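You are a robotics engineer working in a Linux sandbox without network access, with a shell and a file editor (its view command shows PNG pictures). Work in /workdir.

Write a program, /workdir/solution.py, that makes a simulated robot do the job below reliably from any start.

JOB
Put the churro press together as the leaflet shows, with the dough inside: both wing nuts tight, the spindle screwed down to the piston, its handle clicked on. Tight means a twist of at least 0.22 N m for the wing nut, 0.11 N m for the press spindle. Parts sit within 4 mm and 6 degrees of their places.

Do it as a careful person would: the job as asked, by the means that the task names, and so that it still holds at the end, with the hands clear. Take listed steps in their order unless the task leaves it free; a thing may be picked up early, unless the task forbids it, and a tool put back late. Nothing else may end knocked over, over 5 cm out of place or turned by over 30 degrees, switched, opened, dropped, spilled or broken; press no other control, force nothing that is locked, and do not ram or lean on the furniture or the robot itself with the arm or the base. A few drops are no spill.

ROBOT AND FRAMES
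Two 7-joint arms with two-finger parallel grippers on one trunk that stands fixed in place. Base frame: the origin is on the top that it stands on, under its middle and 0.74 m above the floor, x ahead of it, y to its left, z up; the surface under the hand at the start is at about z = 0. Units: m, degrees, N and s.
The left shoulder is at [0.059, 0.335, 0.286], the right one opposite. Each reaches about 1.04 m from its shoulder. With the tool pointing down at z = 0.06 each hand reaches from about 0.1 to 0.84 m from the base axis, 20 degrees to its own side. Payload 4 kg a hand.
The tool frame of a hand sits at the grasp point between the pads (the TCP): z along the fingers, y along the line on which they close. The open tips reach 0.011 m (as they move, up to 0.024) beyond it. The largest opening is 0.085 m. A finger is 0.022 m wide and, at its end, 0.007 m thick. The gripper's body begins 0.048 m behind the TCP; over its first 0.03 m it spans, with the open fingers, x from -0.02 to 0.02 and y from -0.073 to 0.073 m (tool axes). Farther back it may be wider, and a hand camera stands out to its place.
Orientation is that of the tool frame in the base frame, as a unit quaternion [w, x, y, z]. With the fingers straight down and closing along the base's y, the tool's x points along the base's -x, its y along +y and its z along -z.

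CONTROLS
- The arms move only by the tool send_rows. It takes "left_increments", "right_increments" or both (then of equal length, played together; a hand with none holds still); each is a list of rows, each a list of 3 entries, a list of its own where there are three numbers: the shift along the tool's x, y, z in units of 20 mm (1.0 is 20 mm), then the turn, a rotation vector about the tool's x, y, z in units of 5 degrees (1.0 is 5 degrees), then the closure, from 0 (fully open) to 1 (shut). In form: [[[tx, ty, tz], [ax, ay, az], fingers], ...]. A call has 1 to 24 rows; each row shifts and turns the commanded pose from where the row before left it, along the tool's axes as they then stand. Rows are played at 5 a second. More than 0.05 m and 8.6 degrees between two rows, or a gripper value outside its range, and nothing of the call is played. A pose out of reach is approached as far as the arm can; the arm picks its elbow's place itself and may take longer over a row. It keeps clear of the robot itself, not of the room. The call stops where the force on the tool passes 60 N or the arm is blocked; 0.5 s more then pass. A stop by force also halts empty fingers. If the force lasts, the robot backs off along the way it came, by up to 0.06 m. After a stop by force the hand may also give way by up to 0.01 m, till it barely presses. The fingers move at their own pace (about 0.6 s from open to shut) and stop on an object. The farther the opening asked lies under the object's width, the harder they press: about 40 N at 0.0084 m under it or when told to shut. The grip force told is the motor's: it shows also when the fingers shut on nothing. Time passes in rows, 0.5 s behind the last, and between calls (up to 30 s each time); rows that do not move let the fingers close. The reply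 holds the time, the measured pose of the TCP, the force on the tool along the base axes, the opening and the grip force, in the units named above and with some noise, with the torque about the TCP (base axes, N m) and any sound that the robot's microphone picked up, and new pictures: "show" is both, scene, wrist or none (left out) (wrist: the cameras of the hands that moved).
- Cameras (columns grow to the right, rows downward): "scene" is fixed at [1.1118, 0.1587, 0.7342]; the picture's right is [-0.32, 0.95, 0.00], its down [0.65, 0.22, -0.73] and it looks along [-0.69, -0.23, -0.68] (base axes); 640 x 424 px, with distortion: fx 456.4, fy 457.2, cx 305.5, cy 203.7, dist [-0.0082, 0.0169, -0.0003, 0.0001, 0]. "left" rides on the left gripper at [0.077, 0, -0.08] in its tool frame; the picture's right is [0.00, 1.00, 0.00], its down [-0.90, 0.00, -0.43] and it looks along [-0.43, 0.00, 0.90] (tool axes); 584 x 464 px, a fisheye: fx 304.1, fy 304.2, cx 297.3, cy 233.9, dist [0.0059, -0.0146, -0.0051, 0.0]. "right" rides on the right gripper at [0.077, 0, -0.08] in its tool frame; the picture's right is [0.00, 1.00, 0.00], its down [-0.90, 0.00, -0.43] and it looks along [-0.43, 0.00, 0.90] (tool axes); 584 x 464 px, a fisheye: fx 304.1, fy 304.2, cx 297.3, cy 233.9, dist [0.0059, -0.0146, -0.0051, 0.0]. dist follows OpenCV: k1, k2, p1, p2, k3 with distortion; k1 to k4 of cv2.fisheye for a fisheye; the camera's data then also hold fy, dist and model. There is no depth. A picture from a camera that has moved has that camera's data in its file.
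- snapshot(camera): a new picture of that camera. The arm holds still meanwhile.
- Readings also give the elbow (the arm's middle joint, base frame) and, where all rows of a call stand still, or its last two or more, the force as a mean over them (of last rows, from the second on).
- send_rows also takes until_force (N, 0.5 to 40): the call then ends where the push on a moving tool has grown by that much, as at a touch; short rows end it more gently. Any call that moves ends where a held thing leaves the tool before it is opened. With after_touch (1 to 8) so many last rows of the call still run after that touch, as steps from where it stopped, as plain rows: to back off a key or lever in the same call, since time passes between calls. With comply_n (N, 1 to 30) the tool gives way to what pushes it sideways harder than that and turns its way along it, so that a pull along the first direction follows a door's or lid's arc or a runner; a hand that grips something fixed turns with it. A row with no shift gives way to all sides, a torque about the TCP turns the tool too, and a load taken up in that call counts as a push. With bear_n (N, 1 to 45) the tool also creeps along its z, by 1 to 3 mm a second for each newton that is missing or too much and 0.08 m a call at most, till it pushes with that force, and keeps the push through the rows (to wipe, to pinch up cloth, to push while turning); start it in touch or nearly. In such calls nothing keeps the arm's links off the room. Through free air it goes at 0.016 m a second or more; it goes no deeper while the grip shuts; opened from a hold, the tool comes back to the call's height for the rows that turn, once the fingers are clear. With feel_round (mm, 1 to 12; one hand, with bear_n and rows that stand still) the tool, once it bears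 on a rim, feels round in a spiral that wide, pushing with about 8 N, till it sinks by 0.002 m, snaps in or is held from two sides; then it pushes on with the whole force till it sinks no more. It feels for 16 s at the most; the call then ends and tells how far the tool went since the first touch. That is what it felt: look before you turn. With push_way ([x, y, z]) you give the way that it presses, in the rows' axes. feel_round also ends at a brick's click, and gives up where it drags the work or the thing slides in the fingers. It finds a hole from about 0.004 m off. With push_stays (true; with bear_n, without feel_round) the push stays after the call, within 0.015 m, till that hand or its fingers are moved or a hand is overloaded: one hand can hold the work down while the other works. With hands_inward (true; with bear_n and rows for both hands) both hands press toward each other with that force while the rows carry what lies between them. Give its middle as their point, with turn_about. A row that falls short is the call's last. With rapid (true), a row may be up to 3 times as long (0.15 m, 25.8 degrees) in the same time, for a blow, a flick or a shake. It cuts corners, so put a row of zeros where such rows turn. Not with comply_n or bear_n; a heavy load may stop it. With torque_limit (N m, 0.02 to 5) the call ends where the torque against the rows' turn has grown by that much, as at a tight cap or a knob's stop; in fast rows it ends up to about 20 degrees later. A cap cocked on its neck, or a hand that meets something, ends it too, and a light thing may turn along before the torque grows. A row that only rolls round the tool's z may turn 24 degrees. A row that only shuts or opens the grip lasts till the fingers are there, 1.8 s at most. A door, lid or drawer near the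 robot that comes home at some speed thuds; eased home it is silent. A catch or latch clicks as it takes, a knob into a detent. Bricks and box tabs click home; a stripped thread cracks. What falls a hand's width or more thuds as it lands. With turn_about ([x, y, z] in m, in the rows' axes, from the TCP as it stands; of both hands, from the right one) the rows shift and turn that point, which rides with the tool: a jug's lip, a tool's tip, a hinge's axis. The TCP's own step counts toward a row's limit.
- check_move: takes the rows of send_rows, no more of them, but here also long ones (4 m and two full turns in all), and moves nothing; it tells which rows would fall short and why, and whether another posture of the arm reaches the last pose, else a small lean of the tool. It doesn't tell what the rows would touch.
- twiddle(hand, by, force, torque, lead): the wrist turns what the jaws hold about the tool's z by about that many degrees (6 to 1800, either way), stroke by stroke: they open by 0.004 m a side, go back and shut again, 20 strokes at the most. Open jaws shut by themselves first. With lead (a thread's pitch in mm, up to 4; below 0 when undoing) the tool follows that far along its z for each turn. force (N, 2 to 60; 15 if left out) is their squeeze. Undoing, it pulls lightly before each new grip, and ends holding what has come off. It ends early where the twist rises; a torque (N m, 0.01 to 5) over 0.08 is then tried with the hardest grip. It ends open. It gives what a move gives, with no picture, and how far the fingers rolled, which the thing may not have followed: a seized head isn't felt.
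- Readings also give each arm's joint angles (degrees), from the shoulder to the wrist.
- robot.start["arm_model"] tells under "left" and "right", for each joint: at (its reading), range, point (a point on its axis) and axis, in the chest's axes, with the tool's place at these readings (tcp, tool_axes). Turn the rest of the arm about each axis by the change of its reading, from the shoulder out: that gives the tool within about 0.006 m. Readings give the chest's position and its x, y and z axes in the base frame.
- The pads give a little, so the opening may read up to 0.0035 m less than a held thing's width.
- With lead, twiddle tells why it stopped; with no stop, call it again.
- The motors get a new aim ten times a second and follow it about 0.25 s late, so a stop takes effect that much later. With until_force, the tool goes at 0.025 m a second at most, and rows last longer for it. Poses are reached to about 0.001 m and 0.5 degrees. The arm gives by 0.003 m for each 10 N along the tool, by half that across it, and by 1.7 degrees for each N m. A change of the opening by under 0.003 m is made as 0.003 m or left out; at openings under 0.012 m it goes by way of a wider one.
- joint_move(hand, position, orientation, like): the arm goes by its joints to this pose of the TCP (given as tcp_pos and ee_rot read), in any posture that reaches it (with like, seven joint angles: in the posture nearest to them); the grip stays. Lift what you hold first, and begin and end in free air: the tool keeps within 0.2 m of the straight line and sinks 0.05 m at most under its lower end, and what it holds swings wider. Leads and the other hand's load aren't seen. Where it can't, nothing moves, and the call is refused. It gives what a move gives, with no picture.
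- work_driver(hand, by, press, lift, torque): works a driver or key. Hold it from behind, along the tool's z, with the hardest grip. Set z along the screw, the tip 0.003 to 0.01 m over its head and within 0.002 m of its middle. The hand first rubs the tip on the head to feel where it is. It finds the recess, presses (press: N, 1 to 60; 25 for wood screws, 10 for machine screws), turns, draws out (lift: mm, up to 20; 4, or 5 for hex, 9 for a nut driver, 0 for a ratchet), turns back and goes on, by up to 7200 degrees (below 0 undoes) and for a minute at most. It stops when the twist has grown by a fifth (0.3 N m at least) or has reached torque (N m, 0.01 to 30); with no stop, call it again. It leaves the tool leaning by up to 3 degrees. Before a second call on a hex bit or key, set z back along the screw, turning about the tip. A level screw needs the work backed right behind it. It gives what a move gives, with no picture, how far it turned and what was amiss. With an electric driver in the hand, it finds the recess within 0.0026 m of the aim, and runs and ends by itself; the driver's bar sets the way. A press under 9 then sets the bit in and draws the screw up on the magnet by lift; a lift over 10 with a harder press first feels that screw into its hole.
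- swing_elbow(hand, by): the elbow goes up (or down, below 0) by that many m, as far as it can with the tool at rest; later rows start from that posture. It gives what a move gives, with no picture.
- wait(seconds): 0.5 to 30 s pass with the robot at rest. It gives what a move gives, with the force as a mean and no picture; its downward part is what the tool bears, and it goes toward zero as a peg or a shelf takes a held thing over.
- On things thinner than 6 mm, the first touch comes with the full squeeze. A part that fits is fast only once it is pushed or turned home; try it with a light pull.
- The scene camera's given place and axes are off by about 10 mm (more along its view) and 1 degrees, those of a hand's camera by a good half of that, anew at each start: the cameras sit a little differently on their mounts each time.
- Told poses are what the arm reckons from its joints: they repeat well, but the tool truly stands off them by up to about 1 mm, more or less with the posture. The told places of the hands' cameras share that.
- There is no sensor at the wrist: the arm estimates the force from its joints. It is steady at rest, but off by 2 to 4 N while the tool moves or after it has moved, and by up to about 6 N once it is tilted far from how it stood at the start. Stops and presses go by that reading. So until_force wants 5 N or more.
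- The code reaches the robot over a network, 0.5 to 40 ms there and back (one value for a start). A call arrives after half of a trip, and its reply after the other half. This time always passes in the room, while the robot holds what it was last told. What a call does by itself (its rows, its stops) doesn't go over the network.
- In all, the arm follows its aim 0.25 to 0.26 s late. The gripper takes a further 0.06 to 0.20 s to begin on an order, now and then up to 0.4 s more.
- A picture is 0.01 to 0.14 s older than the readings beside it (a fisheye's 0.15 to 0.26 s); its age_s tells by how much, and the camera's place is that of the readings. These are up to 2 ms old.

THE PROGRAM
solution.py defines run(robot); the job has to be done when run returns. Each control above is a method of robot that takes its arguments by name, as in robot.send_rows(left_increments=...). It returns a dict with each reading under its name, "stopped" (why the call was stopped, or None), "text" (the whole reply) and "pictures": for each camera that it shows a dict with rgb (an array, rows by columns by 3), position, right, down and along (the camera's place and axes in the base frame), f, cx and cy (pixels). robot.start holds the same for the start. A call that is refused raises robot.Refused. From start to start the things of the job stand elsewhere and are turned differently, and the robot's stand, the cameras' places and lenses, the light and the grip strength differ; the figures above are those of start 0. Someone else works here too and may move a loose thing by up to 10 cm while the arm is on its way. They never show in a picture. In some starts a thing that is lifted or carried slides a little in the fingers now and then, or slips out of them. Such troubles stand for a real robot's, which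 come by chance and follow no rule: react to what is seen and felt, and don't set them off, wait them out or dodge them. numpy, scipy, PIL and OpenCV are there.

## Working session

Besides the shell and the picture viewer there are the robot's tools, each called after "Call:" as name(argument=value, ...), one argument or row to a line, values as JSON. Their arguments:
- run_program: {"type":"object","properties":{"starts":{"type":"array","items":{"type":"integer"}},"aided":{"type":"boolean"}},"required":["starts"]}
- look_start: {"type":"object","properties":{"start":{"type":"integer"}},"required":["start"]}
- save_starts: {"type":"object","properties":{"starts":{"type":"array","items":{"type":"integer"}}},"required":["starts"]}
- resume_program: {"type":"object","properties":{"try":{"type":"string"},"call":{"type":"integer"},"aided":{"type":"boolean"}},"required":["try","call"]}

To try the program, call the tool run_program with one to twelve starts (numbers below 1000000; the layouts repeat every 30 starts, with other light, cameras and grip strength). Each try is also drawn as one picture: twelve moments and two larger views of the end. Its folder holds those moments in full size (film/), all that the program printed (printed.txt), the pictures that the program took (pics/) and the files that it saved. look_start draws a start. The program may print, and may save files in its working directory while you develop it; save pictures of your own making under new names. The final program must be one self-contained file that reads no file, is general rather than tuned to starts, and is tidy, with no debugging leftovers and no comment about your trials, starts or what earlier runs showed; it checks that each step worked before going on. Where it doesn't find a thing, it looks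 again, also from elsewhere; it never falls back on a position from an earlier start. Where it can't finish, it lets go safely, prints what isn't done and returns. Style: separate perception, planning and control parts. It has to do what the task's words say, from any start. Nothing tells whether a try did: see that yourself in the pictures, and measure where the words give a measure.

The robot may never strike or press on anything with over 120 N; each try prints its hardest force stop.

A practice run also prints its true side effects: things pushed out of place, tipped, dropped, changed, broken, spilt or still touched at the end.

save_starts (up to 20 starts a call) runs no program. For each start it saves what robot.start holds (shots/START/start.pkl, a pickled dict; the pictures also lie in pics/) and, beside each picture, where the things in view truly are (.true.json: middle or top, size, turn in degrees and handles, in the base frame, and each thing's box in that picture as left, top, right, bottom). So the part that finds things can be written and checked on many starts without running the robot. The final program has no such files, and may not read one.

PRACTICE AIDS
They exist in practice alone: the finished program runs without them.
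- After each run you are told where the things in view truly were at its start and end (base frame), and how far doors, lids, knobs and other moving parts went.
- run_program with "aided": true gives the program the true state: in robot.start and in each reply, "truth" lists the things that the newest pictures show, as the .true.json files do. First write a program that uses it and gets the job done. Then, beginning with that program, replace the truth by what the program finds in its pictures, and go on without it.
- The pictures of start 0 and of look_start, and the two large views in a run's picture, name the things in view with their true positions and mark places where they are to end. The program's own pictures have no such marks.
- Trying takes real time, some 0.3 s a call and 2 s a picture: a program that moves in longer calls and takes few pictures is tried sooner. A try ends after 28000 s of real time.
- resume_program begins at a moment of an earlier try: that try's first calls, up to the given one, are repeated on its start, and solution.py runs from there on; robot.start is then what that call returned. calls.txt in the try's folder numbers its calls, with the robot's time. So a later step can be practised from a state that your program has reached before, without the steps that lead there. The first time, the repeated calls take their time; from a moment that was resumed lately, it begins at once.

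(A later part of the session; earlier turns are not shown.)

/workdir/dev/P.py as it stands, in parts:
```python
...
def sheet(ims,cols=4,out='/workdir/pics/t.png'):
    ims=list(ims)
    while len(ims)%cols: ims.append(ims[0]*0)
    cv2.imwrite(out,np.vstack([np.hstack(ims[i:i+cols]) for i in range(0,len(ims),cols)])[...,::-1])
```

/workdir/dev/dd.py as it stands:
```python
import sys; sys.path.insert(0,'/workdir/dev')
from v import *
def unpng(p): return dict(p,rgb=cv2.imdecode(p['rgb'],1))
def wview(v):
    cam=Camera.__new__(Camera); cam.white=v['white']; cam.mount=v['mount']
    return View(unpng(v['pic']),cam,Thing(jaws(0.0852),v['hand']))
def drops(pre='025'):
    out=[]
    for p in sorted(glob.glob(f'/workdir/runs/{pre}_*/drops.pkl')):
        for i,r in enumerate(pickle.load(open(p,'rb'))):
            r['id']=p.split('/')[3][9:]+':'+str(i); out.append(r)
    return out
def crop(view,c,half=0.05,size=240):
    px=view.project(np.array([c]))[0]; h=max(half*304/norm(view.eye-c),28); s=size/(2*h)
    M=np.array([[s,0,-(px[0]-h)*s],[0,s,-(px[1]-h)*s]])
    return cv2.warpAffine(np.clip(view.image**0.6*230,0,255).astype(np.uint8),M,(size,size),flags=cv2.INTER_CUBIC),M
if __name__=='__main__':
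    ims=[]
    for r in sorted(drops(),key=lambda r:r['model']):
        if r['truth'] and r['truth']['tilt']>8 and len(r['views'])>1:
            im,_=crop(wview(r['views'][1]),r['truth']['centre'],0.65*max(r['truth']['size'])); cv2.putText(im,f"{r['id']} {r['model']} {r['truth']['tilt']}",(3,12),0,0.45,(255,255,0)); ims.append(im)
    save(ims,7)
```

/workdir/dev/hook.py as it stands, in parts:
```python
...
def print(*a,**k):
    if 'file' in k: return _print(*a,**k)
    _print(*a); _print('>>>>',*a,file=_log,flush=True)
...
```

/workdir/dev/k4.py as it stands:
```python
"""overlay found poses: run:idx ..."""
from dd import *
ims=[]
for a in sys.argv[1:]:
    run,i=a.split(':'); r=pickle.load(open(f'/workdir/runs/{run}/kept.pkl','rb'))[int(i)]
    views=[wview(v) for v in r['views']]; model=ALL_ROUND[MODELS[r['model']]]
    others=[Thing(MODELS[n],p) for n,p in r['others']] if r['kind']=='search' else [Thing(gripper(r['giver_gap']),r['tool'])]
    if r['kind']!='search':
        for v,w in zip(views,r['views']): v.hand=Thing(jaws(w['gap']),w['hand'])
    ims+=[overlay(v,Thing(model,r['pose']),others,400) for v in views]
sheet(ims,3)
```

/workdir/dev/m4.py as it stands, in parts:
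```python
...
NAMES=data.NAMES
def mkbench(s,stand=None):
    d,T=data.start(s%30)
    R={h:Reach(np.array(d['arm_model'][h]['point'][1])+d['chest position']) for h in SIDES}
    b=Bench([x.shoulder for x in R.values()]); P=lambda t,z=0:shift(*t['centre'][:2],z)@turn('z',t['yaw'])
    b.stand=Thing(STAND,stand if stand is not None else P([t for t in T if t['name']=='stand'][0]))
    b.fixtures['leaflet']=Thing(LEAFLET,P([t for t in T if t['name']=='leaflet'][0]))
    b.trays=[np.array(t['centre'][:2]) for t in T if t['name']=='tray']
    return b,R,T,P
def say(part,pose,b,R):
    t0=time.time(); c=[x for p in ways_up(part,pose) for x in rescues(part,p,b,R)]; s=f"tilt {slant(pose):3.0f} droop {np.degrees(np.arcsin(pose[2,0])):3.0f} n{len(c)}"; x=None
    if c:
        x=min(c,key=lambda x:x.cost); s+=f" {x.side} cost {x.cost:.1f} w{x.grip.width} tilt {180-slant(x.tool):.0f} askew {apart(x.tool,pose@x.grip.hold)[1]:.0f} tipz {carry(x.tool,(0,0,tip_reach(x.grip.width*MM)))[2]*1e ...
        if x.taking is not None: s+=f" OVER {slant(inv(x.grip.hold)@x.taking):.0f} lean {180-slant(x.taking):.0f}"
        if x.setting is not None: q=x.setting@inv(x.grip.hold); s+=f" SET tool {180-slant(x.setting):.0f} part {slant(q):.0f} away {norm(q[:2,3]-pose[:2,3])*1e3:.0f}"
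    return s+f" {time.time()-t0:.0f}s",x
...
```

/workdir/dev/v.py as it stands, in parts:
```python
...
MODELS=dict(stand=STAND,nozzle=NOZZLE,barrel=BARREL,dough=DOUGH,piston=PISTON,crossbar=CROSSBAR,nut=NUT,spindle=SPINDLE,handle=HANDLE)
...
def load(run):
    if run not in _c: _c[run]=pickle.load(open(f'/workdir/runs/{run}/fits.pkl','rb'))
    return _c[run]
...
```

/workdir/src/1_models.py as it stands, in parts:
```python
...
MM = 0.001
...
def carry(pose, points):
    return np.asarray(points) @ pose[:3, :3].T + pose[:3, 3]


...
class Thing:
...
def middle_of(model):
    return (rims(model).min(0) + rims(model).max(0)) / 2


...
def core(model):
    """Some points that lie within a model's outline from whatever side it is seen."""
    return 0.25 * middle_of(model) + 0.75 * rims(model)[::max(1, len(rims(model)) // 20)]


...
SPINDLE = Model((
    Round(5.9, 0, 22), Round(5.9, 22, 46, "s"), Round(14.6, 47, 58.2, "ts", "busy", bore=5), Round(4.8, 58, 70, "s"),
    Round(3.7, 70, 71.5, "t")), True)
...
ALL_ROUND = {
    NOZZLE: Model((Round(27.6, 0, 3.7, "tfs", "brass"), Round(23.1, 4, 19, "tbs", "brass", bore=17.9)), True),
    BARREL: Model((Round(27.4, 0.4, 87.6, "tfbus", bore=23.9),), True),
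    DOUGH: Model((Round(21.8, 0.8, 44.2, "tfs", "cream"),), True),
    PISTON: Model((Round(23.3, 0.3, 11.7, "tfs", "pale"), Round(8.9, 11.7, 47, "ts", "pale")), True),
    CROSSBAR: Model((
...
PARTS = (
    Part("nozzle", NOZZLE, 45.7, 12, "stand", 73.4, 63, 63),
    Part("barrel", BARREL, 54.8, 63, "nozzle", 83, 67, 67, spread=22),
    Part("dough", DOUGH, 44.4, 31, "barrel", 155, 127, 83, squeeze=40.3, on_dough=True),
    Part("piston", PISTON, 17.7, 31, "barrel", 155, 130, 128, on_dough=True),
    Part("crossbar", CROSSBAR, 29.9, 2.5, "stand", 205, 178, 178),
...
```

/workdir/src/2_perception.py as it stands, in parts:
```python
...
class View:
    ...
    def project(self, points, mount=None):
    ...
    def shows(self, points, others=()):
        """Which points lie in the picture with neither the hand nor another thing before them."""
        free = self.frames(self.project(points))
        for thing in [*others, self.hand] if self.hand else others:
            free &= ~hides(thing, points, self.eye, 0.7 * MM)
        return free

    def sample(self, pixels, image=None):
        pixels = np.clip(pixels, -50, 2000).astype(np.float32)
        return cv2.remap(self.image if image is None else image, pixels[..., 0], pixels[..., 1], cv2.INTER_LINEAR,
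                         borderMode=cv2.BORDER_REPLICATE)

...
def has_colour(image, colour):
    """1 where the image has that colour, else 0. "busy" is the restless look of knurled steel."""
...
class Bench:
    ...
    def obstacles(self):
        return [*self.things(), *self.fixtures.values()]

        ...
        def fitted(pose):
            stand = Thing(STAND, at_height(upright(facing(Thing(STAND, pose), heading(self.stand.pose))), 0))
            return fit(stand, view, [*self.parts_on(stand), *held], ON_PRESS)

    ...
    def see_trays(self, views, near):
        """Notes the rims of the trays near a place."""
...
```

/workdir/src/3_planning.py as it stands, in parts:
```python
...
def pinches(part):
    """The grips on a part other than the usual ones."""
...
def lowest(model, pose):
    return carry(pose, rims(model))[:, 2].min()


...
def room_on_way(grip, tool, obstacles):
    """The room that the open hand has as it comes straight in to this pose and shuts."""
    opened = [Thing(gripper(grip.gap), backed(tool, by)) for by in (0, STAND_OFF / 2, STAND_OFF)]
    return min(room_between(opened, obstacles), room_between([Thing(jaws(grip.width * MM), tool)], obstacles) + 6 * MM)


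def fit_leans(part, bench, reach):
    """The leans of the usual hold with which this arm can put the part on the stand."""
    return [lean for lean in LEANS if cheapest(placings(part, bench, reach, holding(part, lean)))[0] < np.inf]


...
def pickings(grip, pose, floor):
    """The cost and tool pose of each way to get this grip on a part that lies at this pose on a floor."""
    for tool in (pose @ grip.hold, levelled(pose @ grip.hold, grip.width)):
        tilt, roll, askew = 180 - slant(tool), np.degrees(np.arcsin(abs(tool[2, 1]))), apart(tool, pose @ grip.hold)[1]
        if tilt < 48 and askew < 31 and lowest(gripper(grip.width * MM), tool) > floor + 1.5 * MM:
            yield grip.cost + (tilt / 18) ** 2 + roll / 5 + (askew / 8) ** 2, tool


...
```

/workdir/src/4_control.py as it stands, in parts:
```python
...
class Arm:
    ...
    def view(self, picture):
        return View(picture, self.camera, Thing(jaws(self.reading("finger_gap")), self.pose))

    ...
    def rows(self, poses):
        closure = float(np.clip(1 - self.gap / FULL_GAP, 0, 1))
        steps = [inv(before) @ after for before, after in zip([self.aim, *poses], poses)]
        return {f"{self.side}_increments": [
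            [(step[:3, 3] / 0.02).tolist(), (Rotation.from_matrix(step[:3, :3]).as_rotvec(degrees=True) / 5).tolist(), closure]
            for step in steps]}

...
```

View /workdir/pics/t.png

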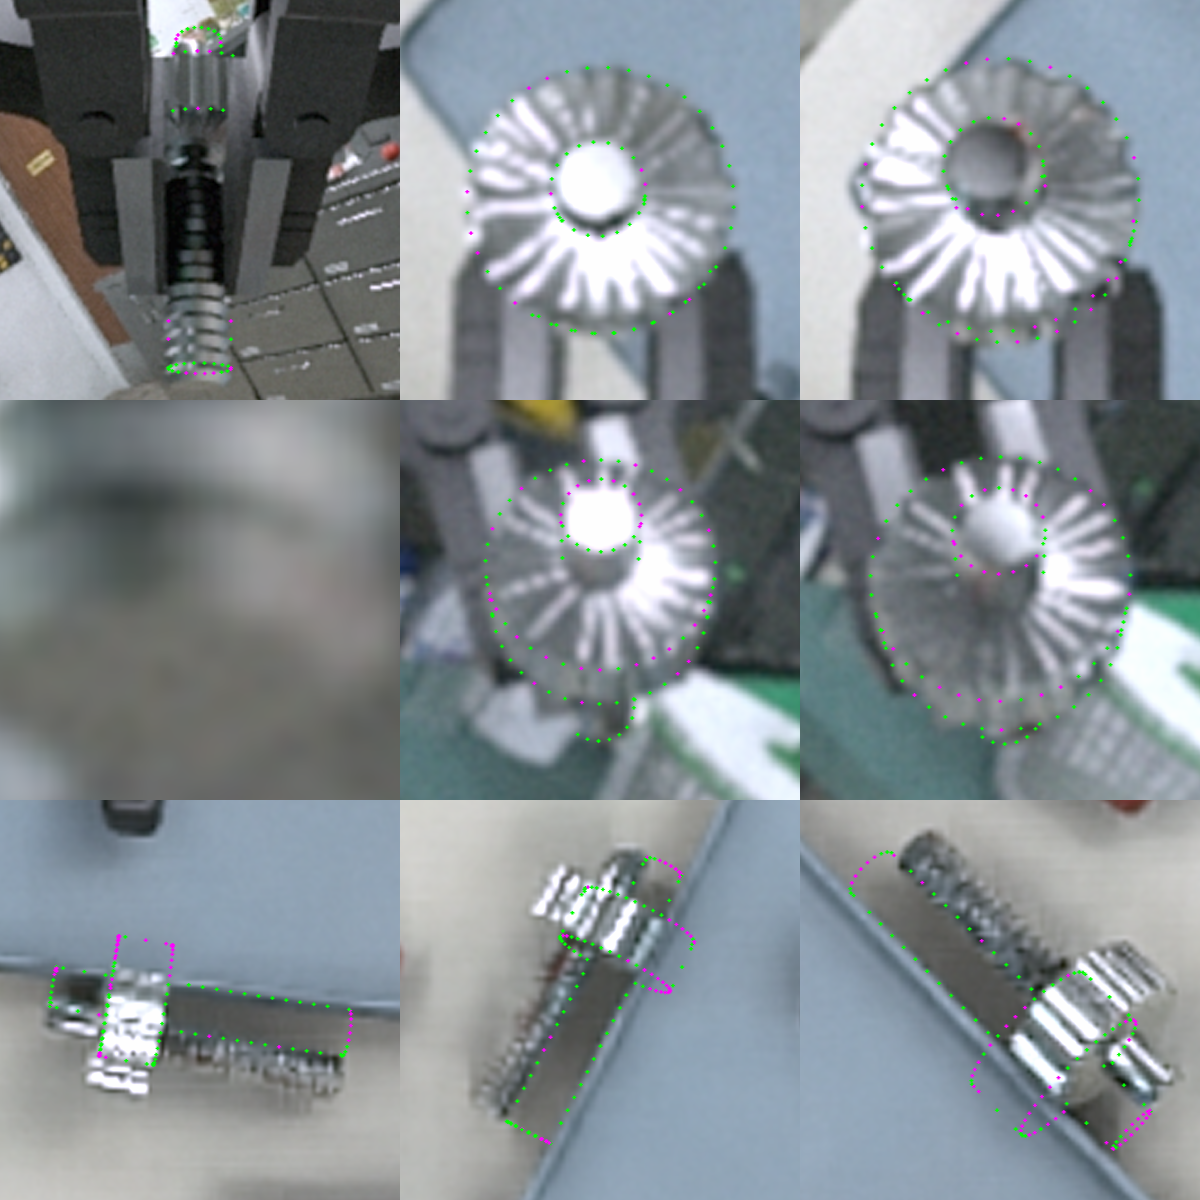

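```bash
cd /workdir; for r in runs/039_* runs/038_* runs/037_*; do grep -A16 "PINCHED spindle" $r/log.txt | grep "PINCHED\|retrieve.see_load" | awk -v r=${r#runs/} '/PINCHED/{p=$0; k=0} /see_load/{k++; if(k==2){sub(/.*TRUE/,"",p); s=$0; sub(/.*spindle /,"",s); sub(/at\[[^]]*\] h[^ ]* /,"",s); print r, p, "|", s}}'; done | cut -c1-190
```

```text
039_start1020  tilt 42 err [-1.  -2.7  0.8] moved 0.6 0 | q0.77 tilt16.0 moved[3.1, -3.4, -9.2] err[-5.7, 3.6] z0.3 yaw0.0 ttilt12
039_start1022  tilt 69 err [-1.   2.5 -1.2] moved 2.8 2 | q0.79 tilt0.3 moved[-0.5, 0.5, 1.0] err[-1.9, 0.7] z0.9 yaw0.0 ttilt2
039_start1031  tilt 67 err [ 0.8 -0.1 -1.1] moved 1.0 1 | q0.86 tilt2.2 moved[-2.3, 1.7, 0.8] err[1.1, -0.5] z2.0 yaw0.0 ttilt3
039_start1034  tilt 60 err [-1.5 -2.4 -0. ] moved 2.5 7 | q0.71 tilt1.8 moved[-2.5, 3.5, -7.2] err[-6.5, 3.8] z-0.4 yaw0.0 ttilt8
039_start1034  tilt 67 err [-1.6  3.4  1.5] moved 0.6 1 | q0.69 tilt2.2 moved[4.5, 1.0, -4.3] err[-1.1, 1.4] z-0.0 yaw0.0 ttilt1
039_start1046  tilt 60 err [-0.5 -0.9 -0.8] moved 0.4 1 | q0.79 tilt1.8 moved[0.6, 2.4, -0.8] err[-0.6, -0.5] z0.8 yaw0.0 ttilt2
038_start110  tilt 69 err [-1.6  0.4 -0.2] moved 16.5 10 | q0.82 tilt1.6 moved[-0.6, 0.7, -0.3] err[-0.7, -0.5] z0.9 yaw0.0 ttilt2
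038_start119  tilt 64 err [ 5.9  7.8 -1.9] moved 4.2 3 | q0.56 tilt1.2 moved[0.0, 2.0, 3.3] err[-5.0, -0.3] z-3.2 yaw0.0 ttilt7
038_start119  tilt 59 err [-0.7  0.4  0.4] moved 1.1 1 | q0.86 tilt1.3 moved[-1.0, 1.4, -0.8] err[-1.2, 0.3] z-0.5 yaw0.0 ttilt1
038_start93  tilt 56 err [-2.1 -1.4  0.4] moved 2.1 1 | q0.84 tilt1.8 moved[2.1, 1.7, -2.6] err[-0.8, 1.4] z-0.8 yaw0.0 ttilt1
037_start77  tilt 67 err [-0.4 -0.9  0.1] moved 2.1 2 | q0.86 tilt2.0 moved[0.1, 2.1, 0.5] err[1.6, 1.1] z2.5 yaw0.0 ttilt2
```

```bash
cd /workdir/dev; export OMP_NUM_THREADS=1 OPENBLAS_NUM_THREADS=1; cat > m5.py <<'EOF'
from m4 import *
def setup(a):
    run,i=a.split(':'); r=pickle.load(open(f'/workdir/runs/{run}/kept.pkl','rb'))[int(i)]
    views=[wview(v) for v in r['views']]
    b,R,T,P=mkbench(int(run.split('start')[1]),r['others'][0][1])
    for p,(n,pose) in zip(PARTS,r['others'][1:]):
        if pose[2,3]>0.05: b.fitted[p]=inv(b.stand.pose)@pose
    part=PARTS[len(b.fitted)]; c=carry(r['pose'],middle_of(ALL_ROUND[part.model]))
    b.loose=[Thing(MODELS[NAMES[t['name']]],P(t,0.004)) for t in r['truth'] if NAMES.get(t['name']) in MODELS and t['centre'][2]<0.06 and norm(t['centre']-c)>0.012]
    b.see_trays(views,c); return r,part,b,R
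if __name__=='__main__':
  for a in sys.argv[1:]:
    r,part,b,R=setup(a); pose=r['pose']; fl=max(0,lowest(ALL_ROUND[part.model],pose))
    pk=[(g,c,t) for g in pinches(part) for c,t in pickings(g,pose,fl)]
    ok=[(g,c,t,room_on_way(g,t,b.obstacles())) for g,c,t in sorted(pk,key=lambda e:e[1])[:400:4]]
    print(a,'low %.1f'%(lowest(ALL_ROUND[part.model],pose)*1e3),'pickings',len(pk),'roomy',sum(o[3]>0.003 for o in ok),'of',len(ok),{s:fit_leans(part,b,x) for s,x in R.items()},say(part,pose,b,R)[0],flush=True)
EOF
(python m5.py 039_start1020:14 039_start1020:15 039_start1025:8 > /tmp/a.txt 2>&1 & python m5.py 039_start1034:14 039_start1034:15 039_start1025:10 >/tmp/b.txt 2>&1; wait); cat /tmp/a.txt /tmp/b.txt; grep -n "check_move\|>>>> spindle" ../runs/039_start1034/log.txt | sed -n '/not seen in its place/,$p' | head -20 | cut -c1-220
```

```text
039_start1020:14 low 1.7 pickings 388 roomy 73 of 97 {'left': [0, 8, 16, 24, -8, -16], 'right': [0, 8, 16, 24, -8, -16]} tilt  81 droop -33 n40 left cost 16.2 w11.7 tilt 6 askew 3 tipz 7 room 9 OVER 91 lean 16 13s
039_start1020:15 low 3.3 pickings 340 roomy 70 of 85 {'left': [0, 8, 16, 24, -8, -16], 'right': [0, 8, 16, 24, -8, -16]} tilt  80 droop  -8 n40 left cost 16.7 w11.7 tilt 10 askew 7 tipz 11 room 10 OVER 90 lean 0 13s
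039_start1025:8 low -3.2 pickings 84 roomy 0 of 21 {'left': [0, 8, 16, 24, -8, -16], 'right': [0, 8, 16, 24, -8, -16]} tilt  80 droop  -4 n0 2s
039_start1034:14 low -1.1 pickings 192 roomy 0 of 48 {'left': [0, 8, 16, 24, -8, -16], 'right': [0, 8, 16, 24, -8, -16]} tilt  78 droop  -2 n0 4s
039_start1034:15 low -1.4 pickings 196 roomy 0 of 49 {'left': [0, 8, 16, 24, -8, -16], 'right': [0, 8, 16, 24, -8, -16]} tilt  80 droop  -6 n0 4s
039_start1025:10 low -0.6 pickings 424 roomy 6 of 100 {'left': [0, 8, 16, 24, -8, -16], 'right': [0, 8, 16, 24, -8, -16]} tilt  83 droop   2 n40 left cost 23.7 w11.7 tilt 7 askew 13 tipz 3 room 3 OVER 75 lean 0 17s
900:>>>> spindle: it is not seen in its place
928:519 check_move left every row is in reach
932:523 check_move left every row is in reach
935:526 check_move left every row is in reach
942:530 check_move right every row is in reach
945:533 check_move right every row is in reach
948:536 check_move right every row is in reach
966:>>>> spindle: neither hand gets at it
976:547 check_move right every row is in reach
979:550 check_move right every row is in reach
982:553 check_move right every row is in reach
1000:>>>> spindle: neither hand gets at it
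1010:564 check_move right every row is in reach
1013:567 check_move right every row is in reach
1016:570 check_move right every row is in reach
1022:573 check_move right every row is in reach
1026:577 check_move right every row is in reach
1029:580 check_move right every row is in reach
1048:>>>> spindle: neither hand gets at it
1058:591 check_move right every row is in reach
```

```bash
cd /workdir/dev; export OMP_NUM_THREADS=1 OPENBLAS_NUM_THREADS=1; grep -n "DROP\|SEARCH\|SPOTS\|>>>>" ../runs/039_start1041/log.txt | sed -n '/first wing nut: done/,$p' | head -6 | cut -c1-200; python - <<'EOF'
from dd import *
ims=[]
K=pickle.load(open('../runs/039_start1038/kept.pkl','rb'))
ims+=[crop(wview(v),np.array([0.143,0.228,0.04]),0.06,400)[0] for v in K[8]['views']]; ims.append(0*ims[0])
K=pickle.load(open('../runs/039_start1041/kept.pkl','rb'))
i=[i for i,r in enumerate(K) if r['kind']=='search' and len(r['spots'])>4][-1]; print(i,[ (t['centre'],t['tilt']) for t in K[i]['truth'] if t['name']=='wing nut'])
ims+=[crop(wview(v),np.array([0.438,-0.035,0.023]),0.07,400)[0] for v in K[i]['views']]
sheet(ims,3)
EOF
```

```text
364:>>>> first wing nut: done
384:      DROP at [434. -14. 271.]
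385:>>>> second wing nut: it slipped out of the fingers
413:      SPOTS [[473, -57], [435, -17], [579, 33], [621, -12], [718, 114], [144, -60], [111, -192]] leaflet [(array([245., 249.]), 42), (array([ 278., -181.]), 45)] [('wing nut', [0.511, -0.097, 0.20
428:      SEARCH 3 views 27 tiles at [473. -57.  96.] -> None 810s
441:      SEARCH 3 views 4 tiles at [435. -17.   4.] -> None 51s
31 [([0.511, -0.097, 0.209], 0), ([0.438, -0.035, 0.023], 90)]
```

View /workdir/pics/t.png

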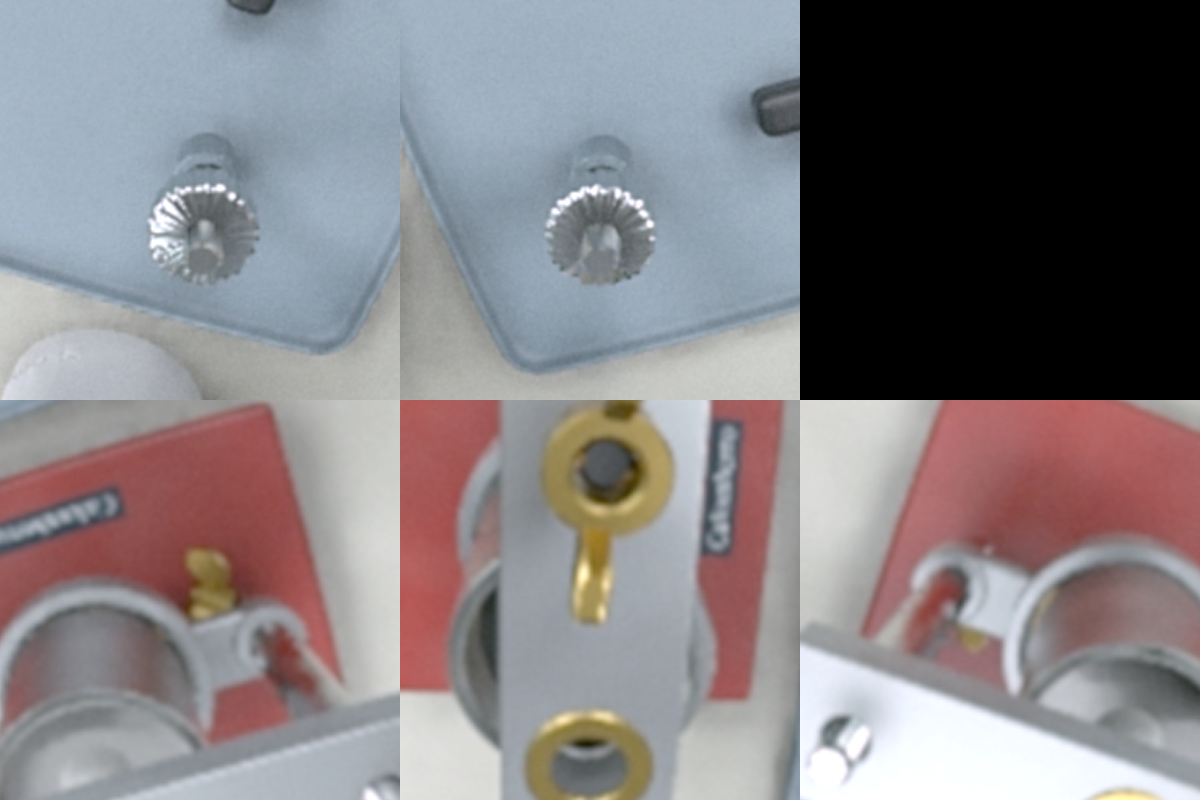

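```bash
cd /workdir/dev; export OMP_NUM_THREADS=1 OPENBLAS_NUM_THREADS=1; cat > t21.py <<'EOF'
from dd import *
M=ALL_ROUND[SPINDLE]; rows=[]
def rough(view,pts):
    grey=np.log(view.image.mean(-1)+0.05); lap=np.abs(grey-cv2.GaussianBlur(grey,(0,0),1.8)); e=cv2.blur(lap,(3,3))
    return view.sample(view.project(pts)[None],e)[0]
for p in sorted(glob.glob('/workdir/runs/03[2-9]_*/kept.pkl')):
    for i,r in enumerate(pickle.load(open(p,'rb'))):
        if r['kind']!='search' or r['model']!='spindle' or r['pose'] is None: continue
        tr=[t for t in r['truth'] if t['name']=='press spindle']
        views=[wview(v) for v in r['views']]; others=[Thing(MODELS[n],q) for n,q in r['others']]
        c=carry(r['pose'],middle_of(M)); err=norm(c-tr[0]['centre'])*1e3 if tr else -1
        pts=carry(r['pose'],core(M)); ax=carry(r['pose'],[(x,y,z*MM) for z in range(4,58,4) for x,y in ((0.003,0),(-0.003,0),(0,0.003),(0,-0.003))])
        b=np.concatenate([v.sample(v.project(pts)[None],has_colour(v.image,'busy'))[0][v.shows(pts,others)] for v in views]).mean()
        b2=np.concatenate([v.sample(v.project(ax)[None],has_colour(v.image,'busy'))[0][v.shows(ax,others)] for v in views]).mean()
        e=np.concatenate([rough(v,ax)[v.shows(ax,others)] for v in views])
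        rows.append((err,f"{p.split('/')[3][:3]}_{p.split('/')[3][9:]}:{i} e{err:.0f} core{b:.2f} ax{b2:.2f} r{np.median(e):.3f}"))
rows.sort(); o=[s for _,s in rows]
for i in range(0,len(o),3): print(' | '.join(o[i:i+3]))
EOF
python t21.py
```

```text
039_1034:10 e1 core0.83 ax0.90 r0.100 | 039_1034:9 e1 core0.77 ax0.87 r0.101 | 039_1022:11 e1 core0.85 ax0.95 r0.109
038_119:5 e1 core0.77 ax0.93 r0.147 | 039_1031:5 e1 core0.83 ax0.98 r0.244 | 039_1034:20 e1 core0.84 ax0.90 r0.093
039_1034:14 e1 core0.80 ax0.89 r0.124 | 039_1034:16 e1 core0.86 ax0.89 r0.101 | 039_1034:18 e1 core0.85 ax0.88 r0.088
039_1025:9 e1 core0.97 ax0.99 r0.209 | 039_1034:15 e1 core0.83 ax0.92 r0.091 | 039_1025:10 e1 core0.95 ax0.99 r0.187
039_1034:19 e1 core0.87 ax0.95 r0.126 | 038_93:11 e1 core0.94 ax0.97 r0.186 | 039_1046:10 e1 core0.78 ax0.74 r0.076
039_1020:17 e1 core0.89 ax0.98 r0.150 | 039_1034:17 e1 core0.86 ax0.94 r0.111 | 033_18:7 e1 core0.88 ax0.96 r0.225
037_77:0 e2 core0.82 ax0.96 r0.188 | 039_1020:15 e2 core0.84 ax0.96 r0.137 | 039_1020:16 e2 core0.90 ax0.98 r0.146
037_77:1 e2 core0.80 ax0.97 r0.197 | 038_110:3 e2 core0.77 ax0.84 r0.088 | 039_1046:13 e2 core0.85 ax0.90 r0.116
039_1038:29 e2 core0.69 ax0.71 r0.083 | 039_1025:11 e2 core0.95 ax1.00 r0.177 | 033_26:8 e2 core0.91 ax0.94 r0.161
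039_1020:37 e2 core0.90 ax0.94 r0.126 | 039_1020:14 e3 core0.91 ax0.97 r0.189 | 038_119:8 e3 core0.83 ax0.92 r0.119
039_1025:8 e3 core0.96 ax0.99 r0.150 | 039_1025:12 e3 core0.96 ax0.98 r0.166 | 039_1022:10 e4 core0.84 ax0.86 r0.111
039_1046:11 e4 core0.75 ax0.74 r0.072 | 039_1022:8 e5 core0.72 ax0.76 r0.107 | 039_1025:7 e8 core0.82 ax0.37 r0.034
039_1038:8 e12 core0.66 ax0.58 r0.056 | 033_18:6 e102 core0.47 ax0.35 r0.039 | 038_108:4 e140 core0.50 ax0.93 r0.093
038_108:13 e141 core0.57 ax0.89 r0.089 | 038_108:8 e142 core0.61 ax0.81 r0.080 | 038_108:16 e144 core0.55 ax0.87 r0.088
038_108:11 e145 core0.63 ax0.40 r0.042 | 038_108:6 e147 core0.59 ax0.54 r0.060 | 038_108:20 e147 core0.51 ax0.32 r0.040
038_108:5 e150 core0.59 ax0.50 r0.056 | 038_108:12 e151 core0.47 ax0.31 r0.043 | 038_108:7 e152 core0.58 ax0.40 r0.048
039_1020:20 e173 core0.41 ax0.32 r0.052 | 039_1046:12 e236 core0.65 ax0.55 r0.097 | 039_1038:35 e242 core0.76 ax0.89 r0.111
039_1038:9 e346 core0.33 ax0.33 r0.036 | 039_1038:16 e365 core0.46 ax0.26 r0.028 | 039_1022:9 e369 core0.56 ax0.64 r0.113
039_1038:34 e372 core0.20 ax0.14 r0.036 | 039_1038:31 e377 core0.47 ax0.32 r0.035 | 039_1038:14 e494 core0.75 ax0.75 r0.101
039_1038:12 e495 core0.48 ax0.50 r0.099 | 039_1038:22 e498 core0.42 ax0.56 r0.068 | 039_1038:15 e499 core0.55 ax0.49 r0.057
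039_1038:25 e500 core0.73 ax0.70 r0.125 | 039_1038:32 e507 core0.71 ax0.64 r0.106 | 039_1038:17 e688 core0.75 ax0.78 r0.082
039_1038:27 e705 core0.59 ax0.55 r0.058
```

```bash
cd /workdir; grep -B9 "spindle: the fingers met" runs/039_start1020/log.txt | grep -v "snapshot\|check_move" | tail -7 | cut -c1-200; grep -B3 "nut: the fingers" runs/039_start1034/log.txt | cut -c1-200 | sed 's/J7.* F\[/F[/'; grep "SEARCH.*nut\|PLAN.*set\|>>>> first" runs/039_start1034/log.txt | sed -n 2,18p | cut -c1-170; cd dev;  python k4.py 039_start1020:15 039_start1034:1
```

```text
521 t1149 L follow._play.play 17  p[663.5, 338.0, 151.6] y-159 J7 -16 J3 6 e0.52 F[-1.5, 2.1, 1.1] T0.03 g29.4/0.0  
522 t1150 L retrieve.pick_up.raise_elbow swing_elbow  p[663.6, 338.0, 151.7] y-159 J7 -16 J3 6 e0.52 F[-1.4, 2.0, 1.0] T0.02 g29.4/0.0  
523 t1151 L follow._play.play 4  p[663.6, 338.0, 82.0] y-159 J7 -15 J3 6 e0.50 F[-0.4, 2.0, -0.5] T0.04 g29.4/0.1  
      fit retrieve.pick_up spindle q0.75 at[659.6, 336.5, 9.7] h-70.7 tilt79.5 moved[0.3, -0.1, 0.1] 
525 t1152 L follow._play.play 3  p[660.4, 336.1, 61.9] y-159 J7 -15 J3 6 e0.49 F[-1.0, 2.7, -0.2] T0.08 g29.4/0.0  
526 t1155 L lower._play.play 9 until_force=8 p[656.2, 334.2, 36.1] y-159 J7 -15 J3 6 e0.49 F[-2.4, 1.7, 6.3] T-0.04 g30.1/0.6  
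>>>> spindle: the fingers met something on their way in
220 t384 L follow._play.play 3  p[708.1, 23.5, 69.7] y116 F[-0.4, 0.4, -0.1] T-0.01 g23.7/0.1  
221 t386 L lower._play.play 9 until_force=8 p[709.8, 21.8, 39.9] y116 F[-0.6, 0.9, -1.0] T-0.03 g23.7/0.0  
222 t387 L set_fingers._play.play 1  p[709.3, 21.5, 39.7] y116 F[0.9, -0.2, 1.3] T-0.04 g0.0/36.0  
>>>> first wing nut: the fingers closed to 0.0 mm
--
264 t518 L follow._play.play 3  p[710.3, 18.9, 66.0] y167 F[-0.9, -0.7, -0.6] T-0.02 g23.2/0.0  
265 t521 L lower._play.play 9 until_force=8 p[717.7, 17.4, 37.4] y167 F[-0.9, -0.3, 0.9] T0.06 g23.2/0.2  
266 t522 L set_fingers._play.play 1  p[716.9, 17.2, 37.6] y167 F[-2.3, -1.0, 2.6] T0.08 g0.0/35.1  
>>>> first wing nut: the fingers closed to 0.0 mm
--
290 t595 L follow._play.play 3  p[733.5, 33.8, 56.6] y132 F[-1.6, 0.3, 0.1] T0.06 g50.8/0.0  
291 t597 L lower._play.play 9 until_force=8 p[738.0, 28.5, 27.2] y132 F[-2.0, 1.0, 0.3] T0.13 g50.8/0.1  
292 t598 L set_fingers._play.play 1  p[738.9, 28.6, 29.9] y132 F[-1.9, 0.6, 2.8] T0.01 g16.0/44.7  
>>>> first wing nut: the fingers closed to 16.0 mm
>>>> first wing nut: it slipped out of the fingers
      SEARCH 3 views 4 tiles at [649.  50.   4.] -> nut q0.84 at [724.   9.   9.] tilt 80 TRUE tilt 79 err [-0.3  0.9 -0.8] 136s
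      PLAN left cost 31.4 of 18 best 31.4 tilt 5 yaw 116 at [710.  21.  40.] w12.5 over False set (51, 15)
>>>> first wing nut: the fingers closed to 0.0 mm
      SEARCH 3 views 4 tiles at [721.  -0.   4.] -> nut q0.78 at [740.  20.   8.] tilt 87 TRUE tilt 87 err [-0.3  1.2 -1.1] 140s
>>>> first wing nut: neither hand gets at it
      SEARCH 3 views 4 tiles at [746.  13.   4.] -> nut q0.75 at [740.  20.   9.] tilt 86 TRUE tilt 87 err [-0.2  1.4 -0.2] 180s
      PLAN left cost 33.4 of 1 best 33.4 tilt 13 yaw 167 at [717.  18.  37.] w12.5 over False set (51, 15)
>>>> first wing nut: the fingers closed to 0.0 mm
      SEARCH 3 views 4 tiles at [746.  12.   4.] -> nut q0.74 at [744.  23.   8.] tilt 89 TRUE tilt 90 err [0.4 0.6 0.3] 41s
      PLAN left cost 62.5 of 2 best 62.5 tilt 13 yaw 132 at [739.  28.  28.] w40.3 over False set (41, 35)
>>>> first wing nut: the fingers closed to 16.0 mm
      SEARCH 3 views 4 tiles at [750.  15.   4.] -> nut q0.85 at [740.   4.  11.] tilt 2 TRUE tilt 0 err [0.6 1.1 0.6] 77s
      PLAN right cost 10.8 of 35 best 10.8 tilt 14 yaw -145 at [735.   1.  30.] w16.7 over False set False
>>>> first wing nut: done
      SEARCH 3 views 4 tiles at [735. 128.   4.] -> nut q0.85 at [735. 129.  14.] tilt 3 TRUE tilt 0 err [ 0.2  0.5 -0.4] 43s
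      PLAN left cost 2.0 of 40 best 2.0 tilt 5 yaw -137 at [733. 127.  32.] w16.7 over False set False
```

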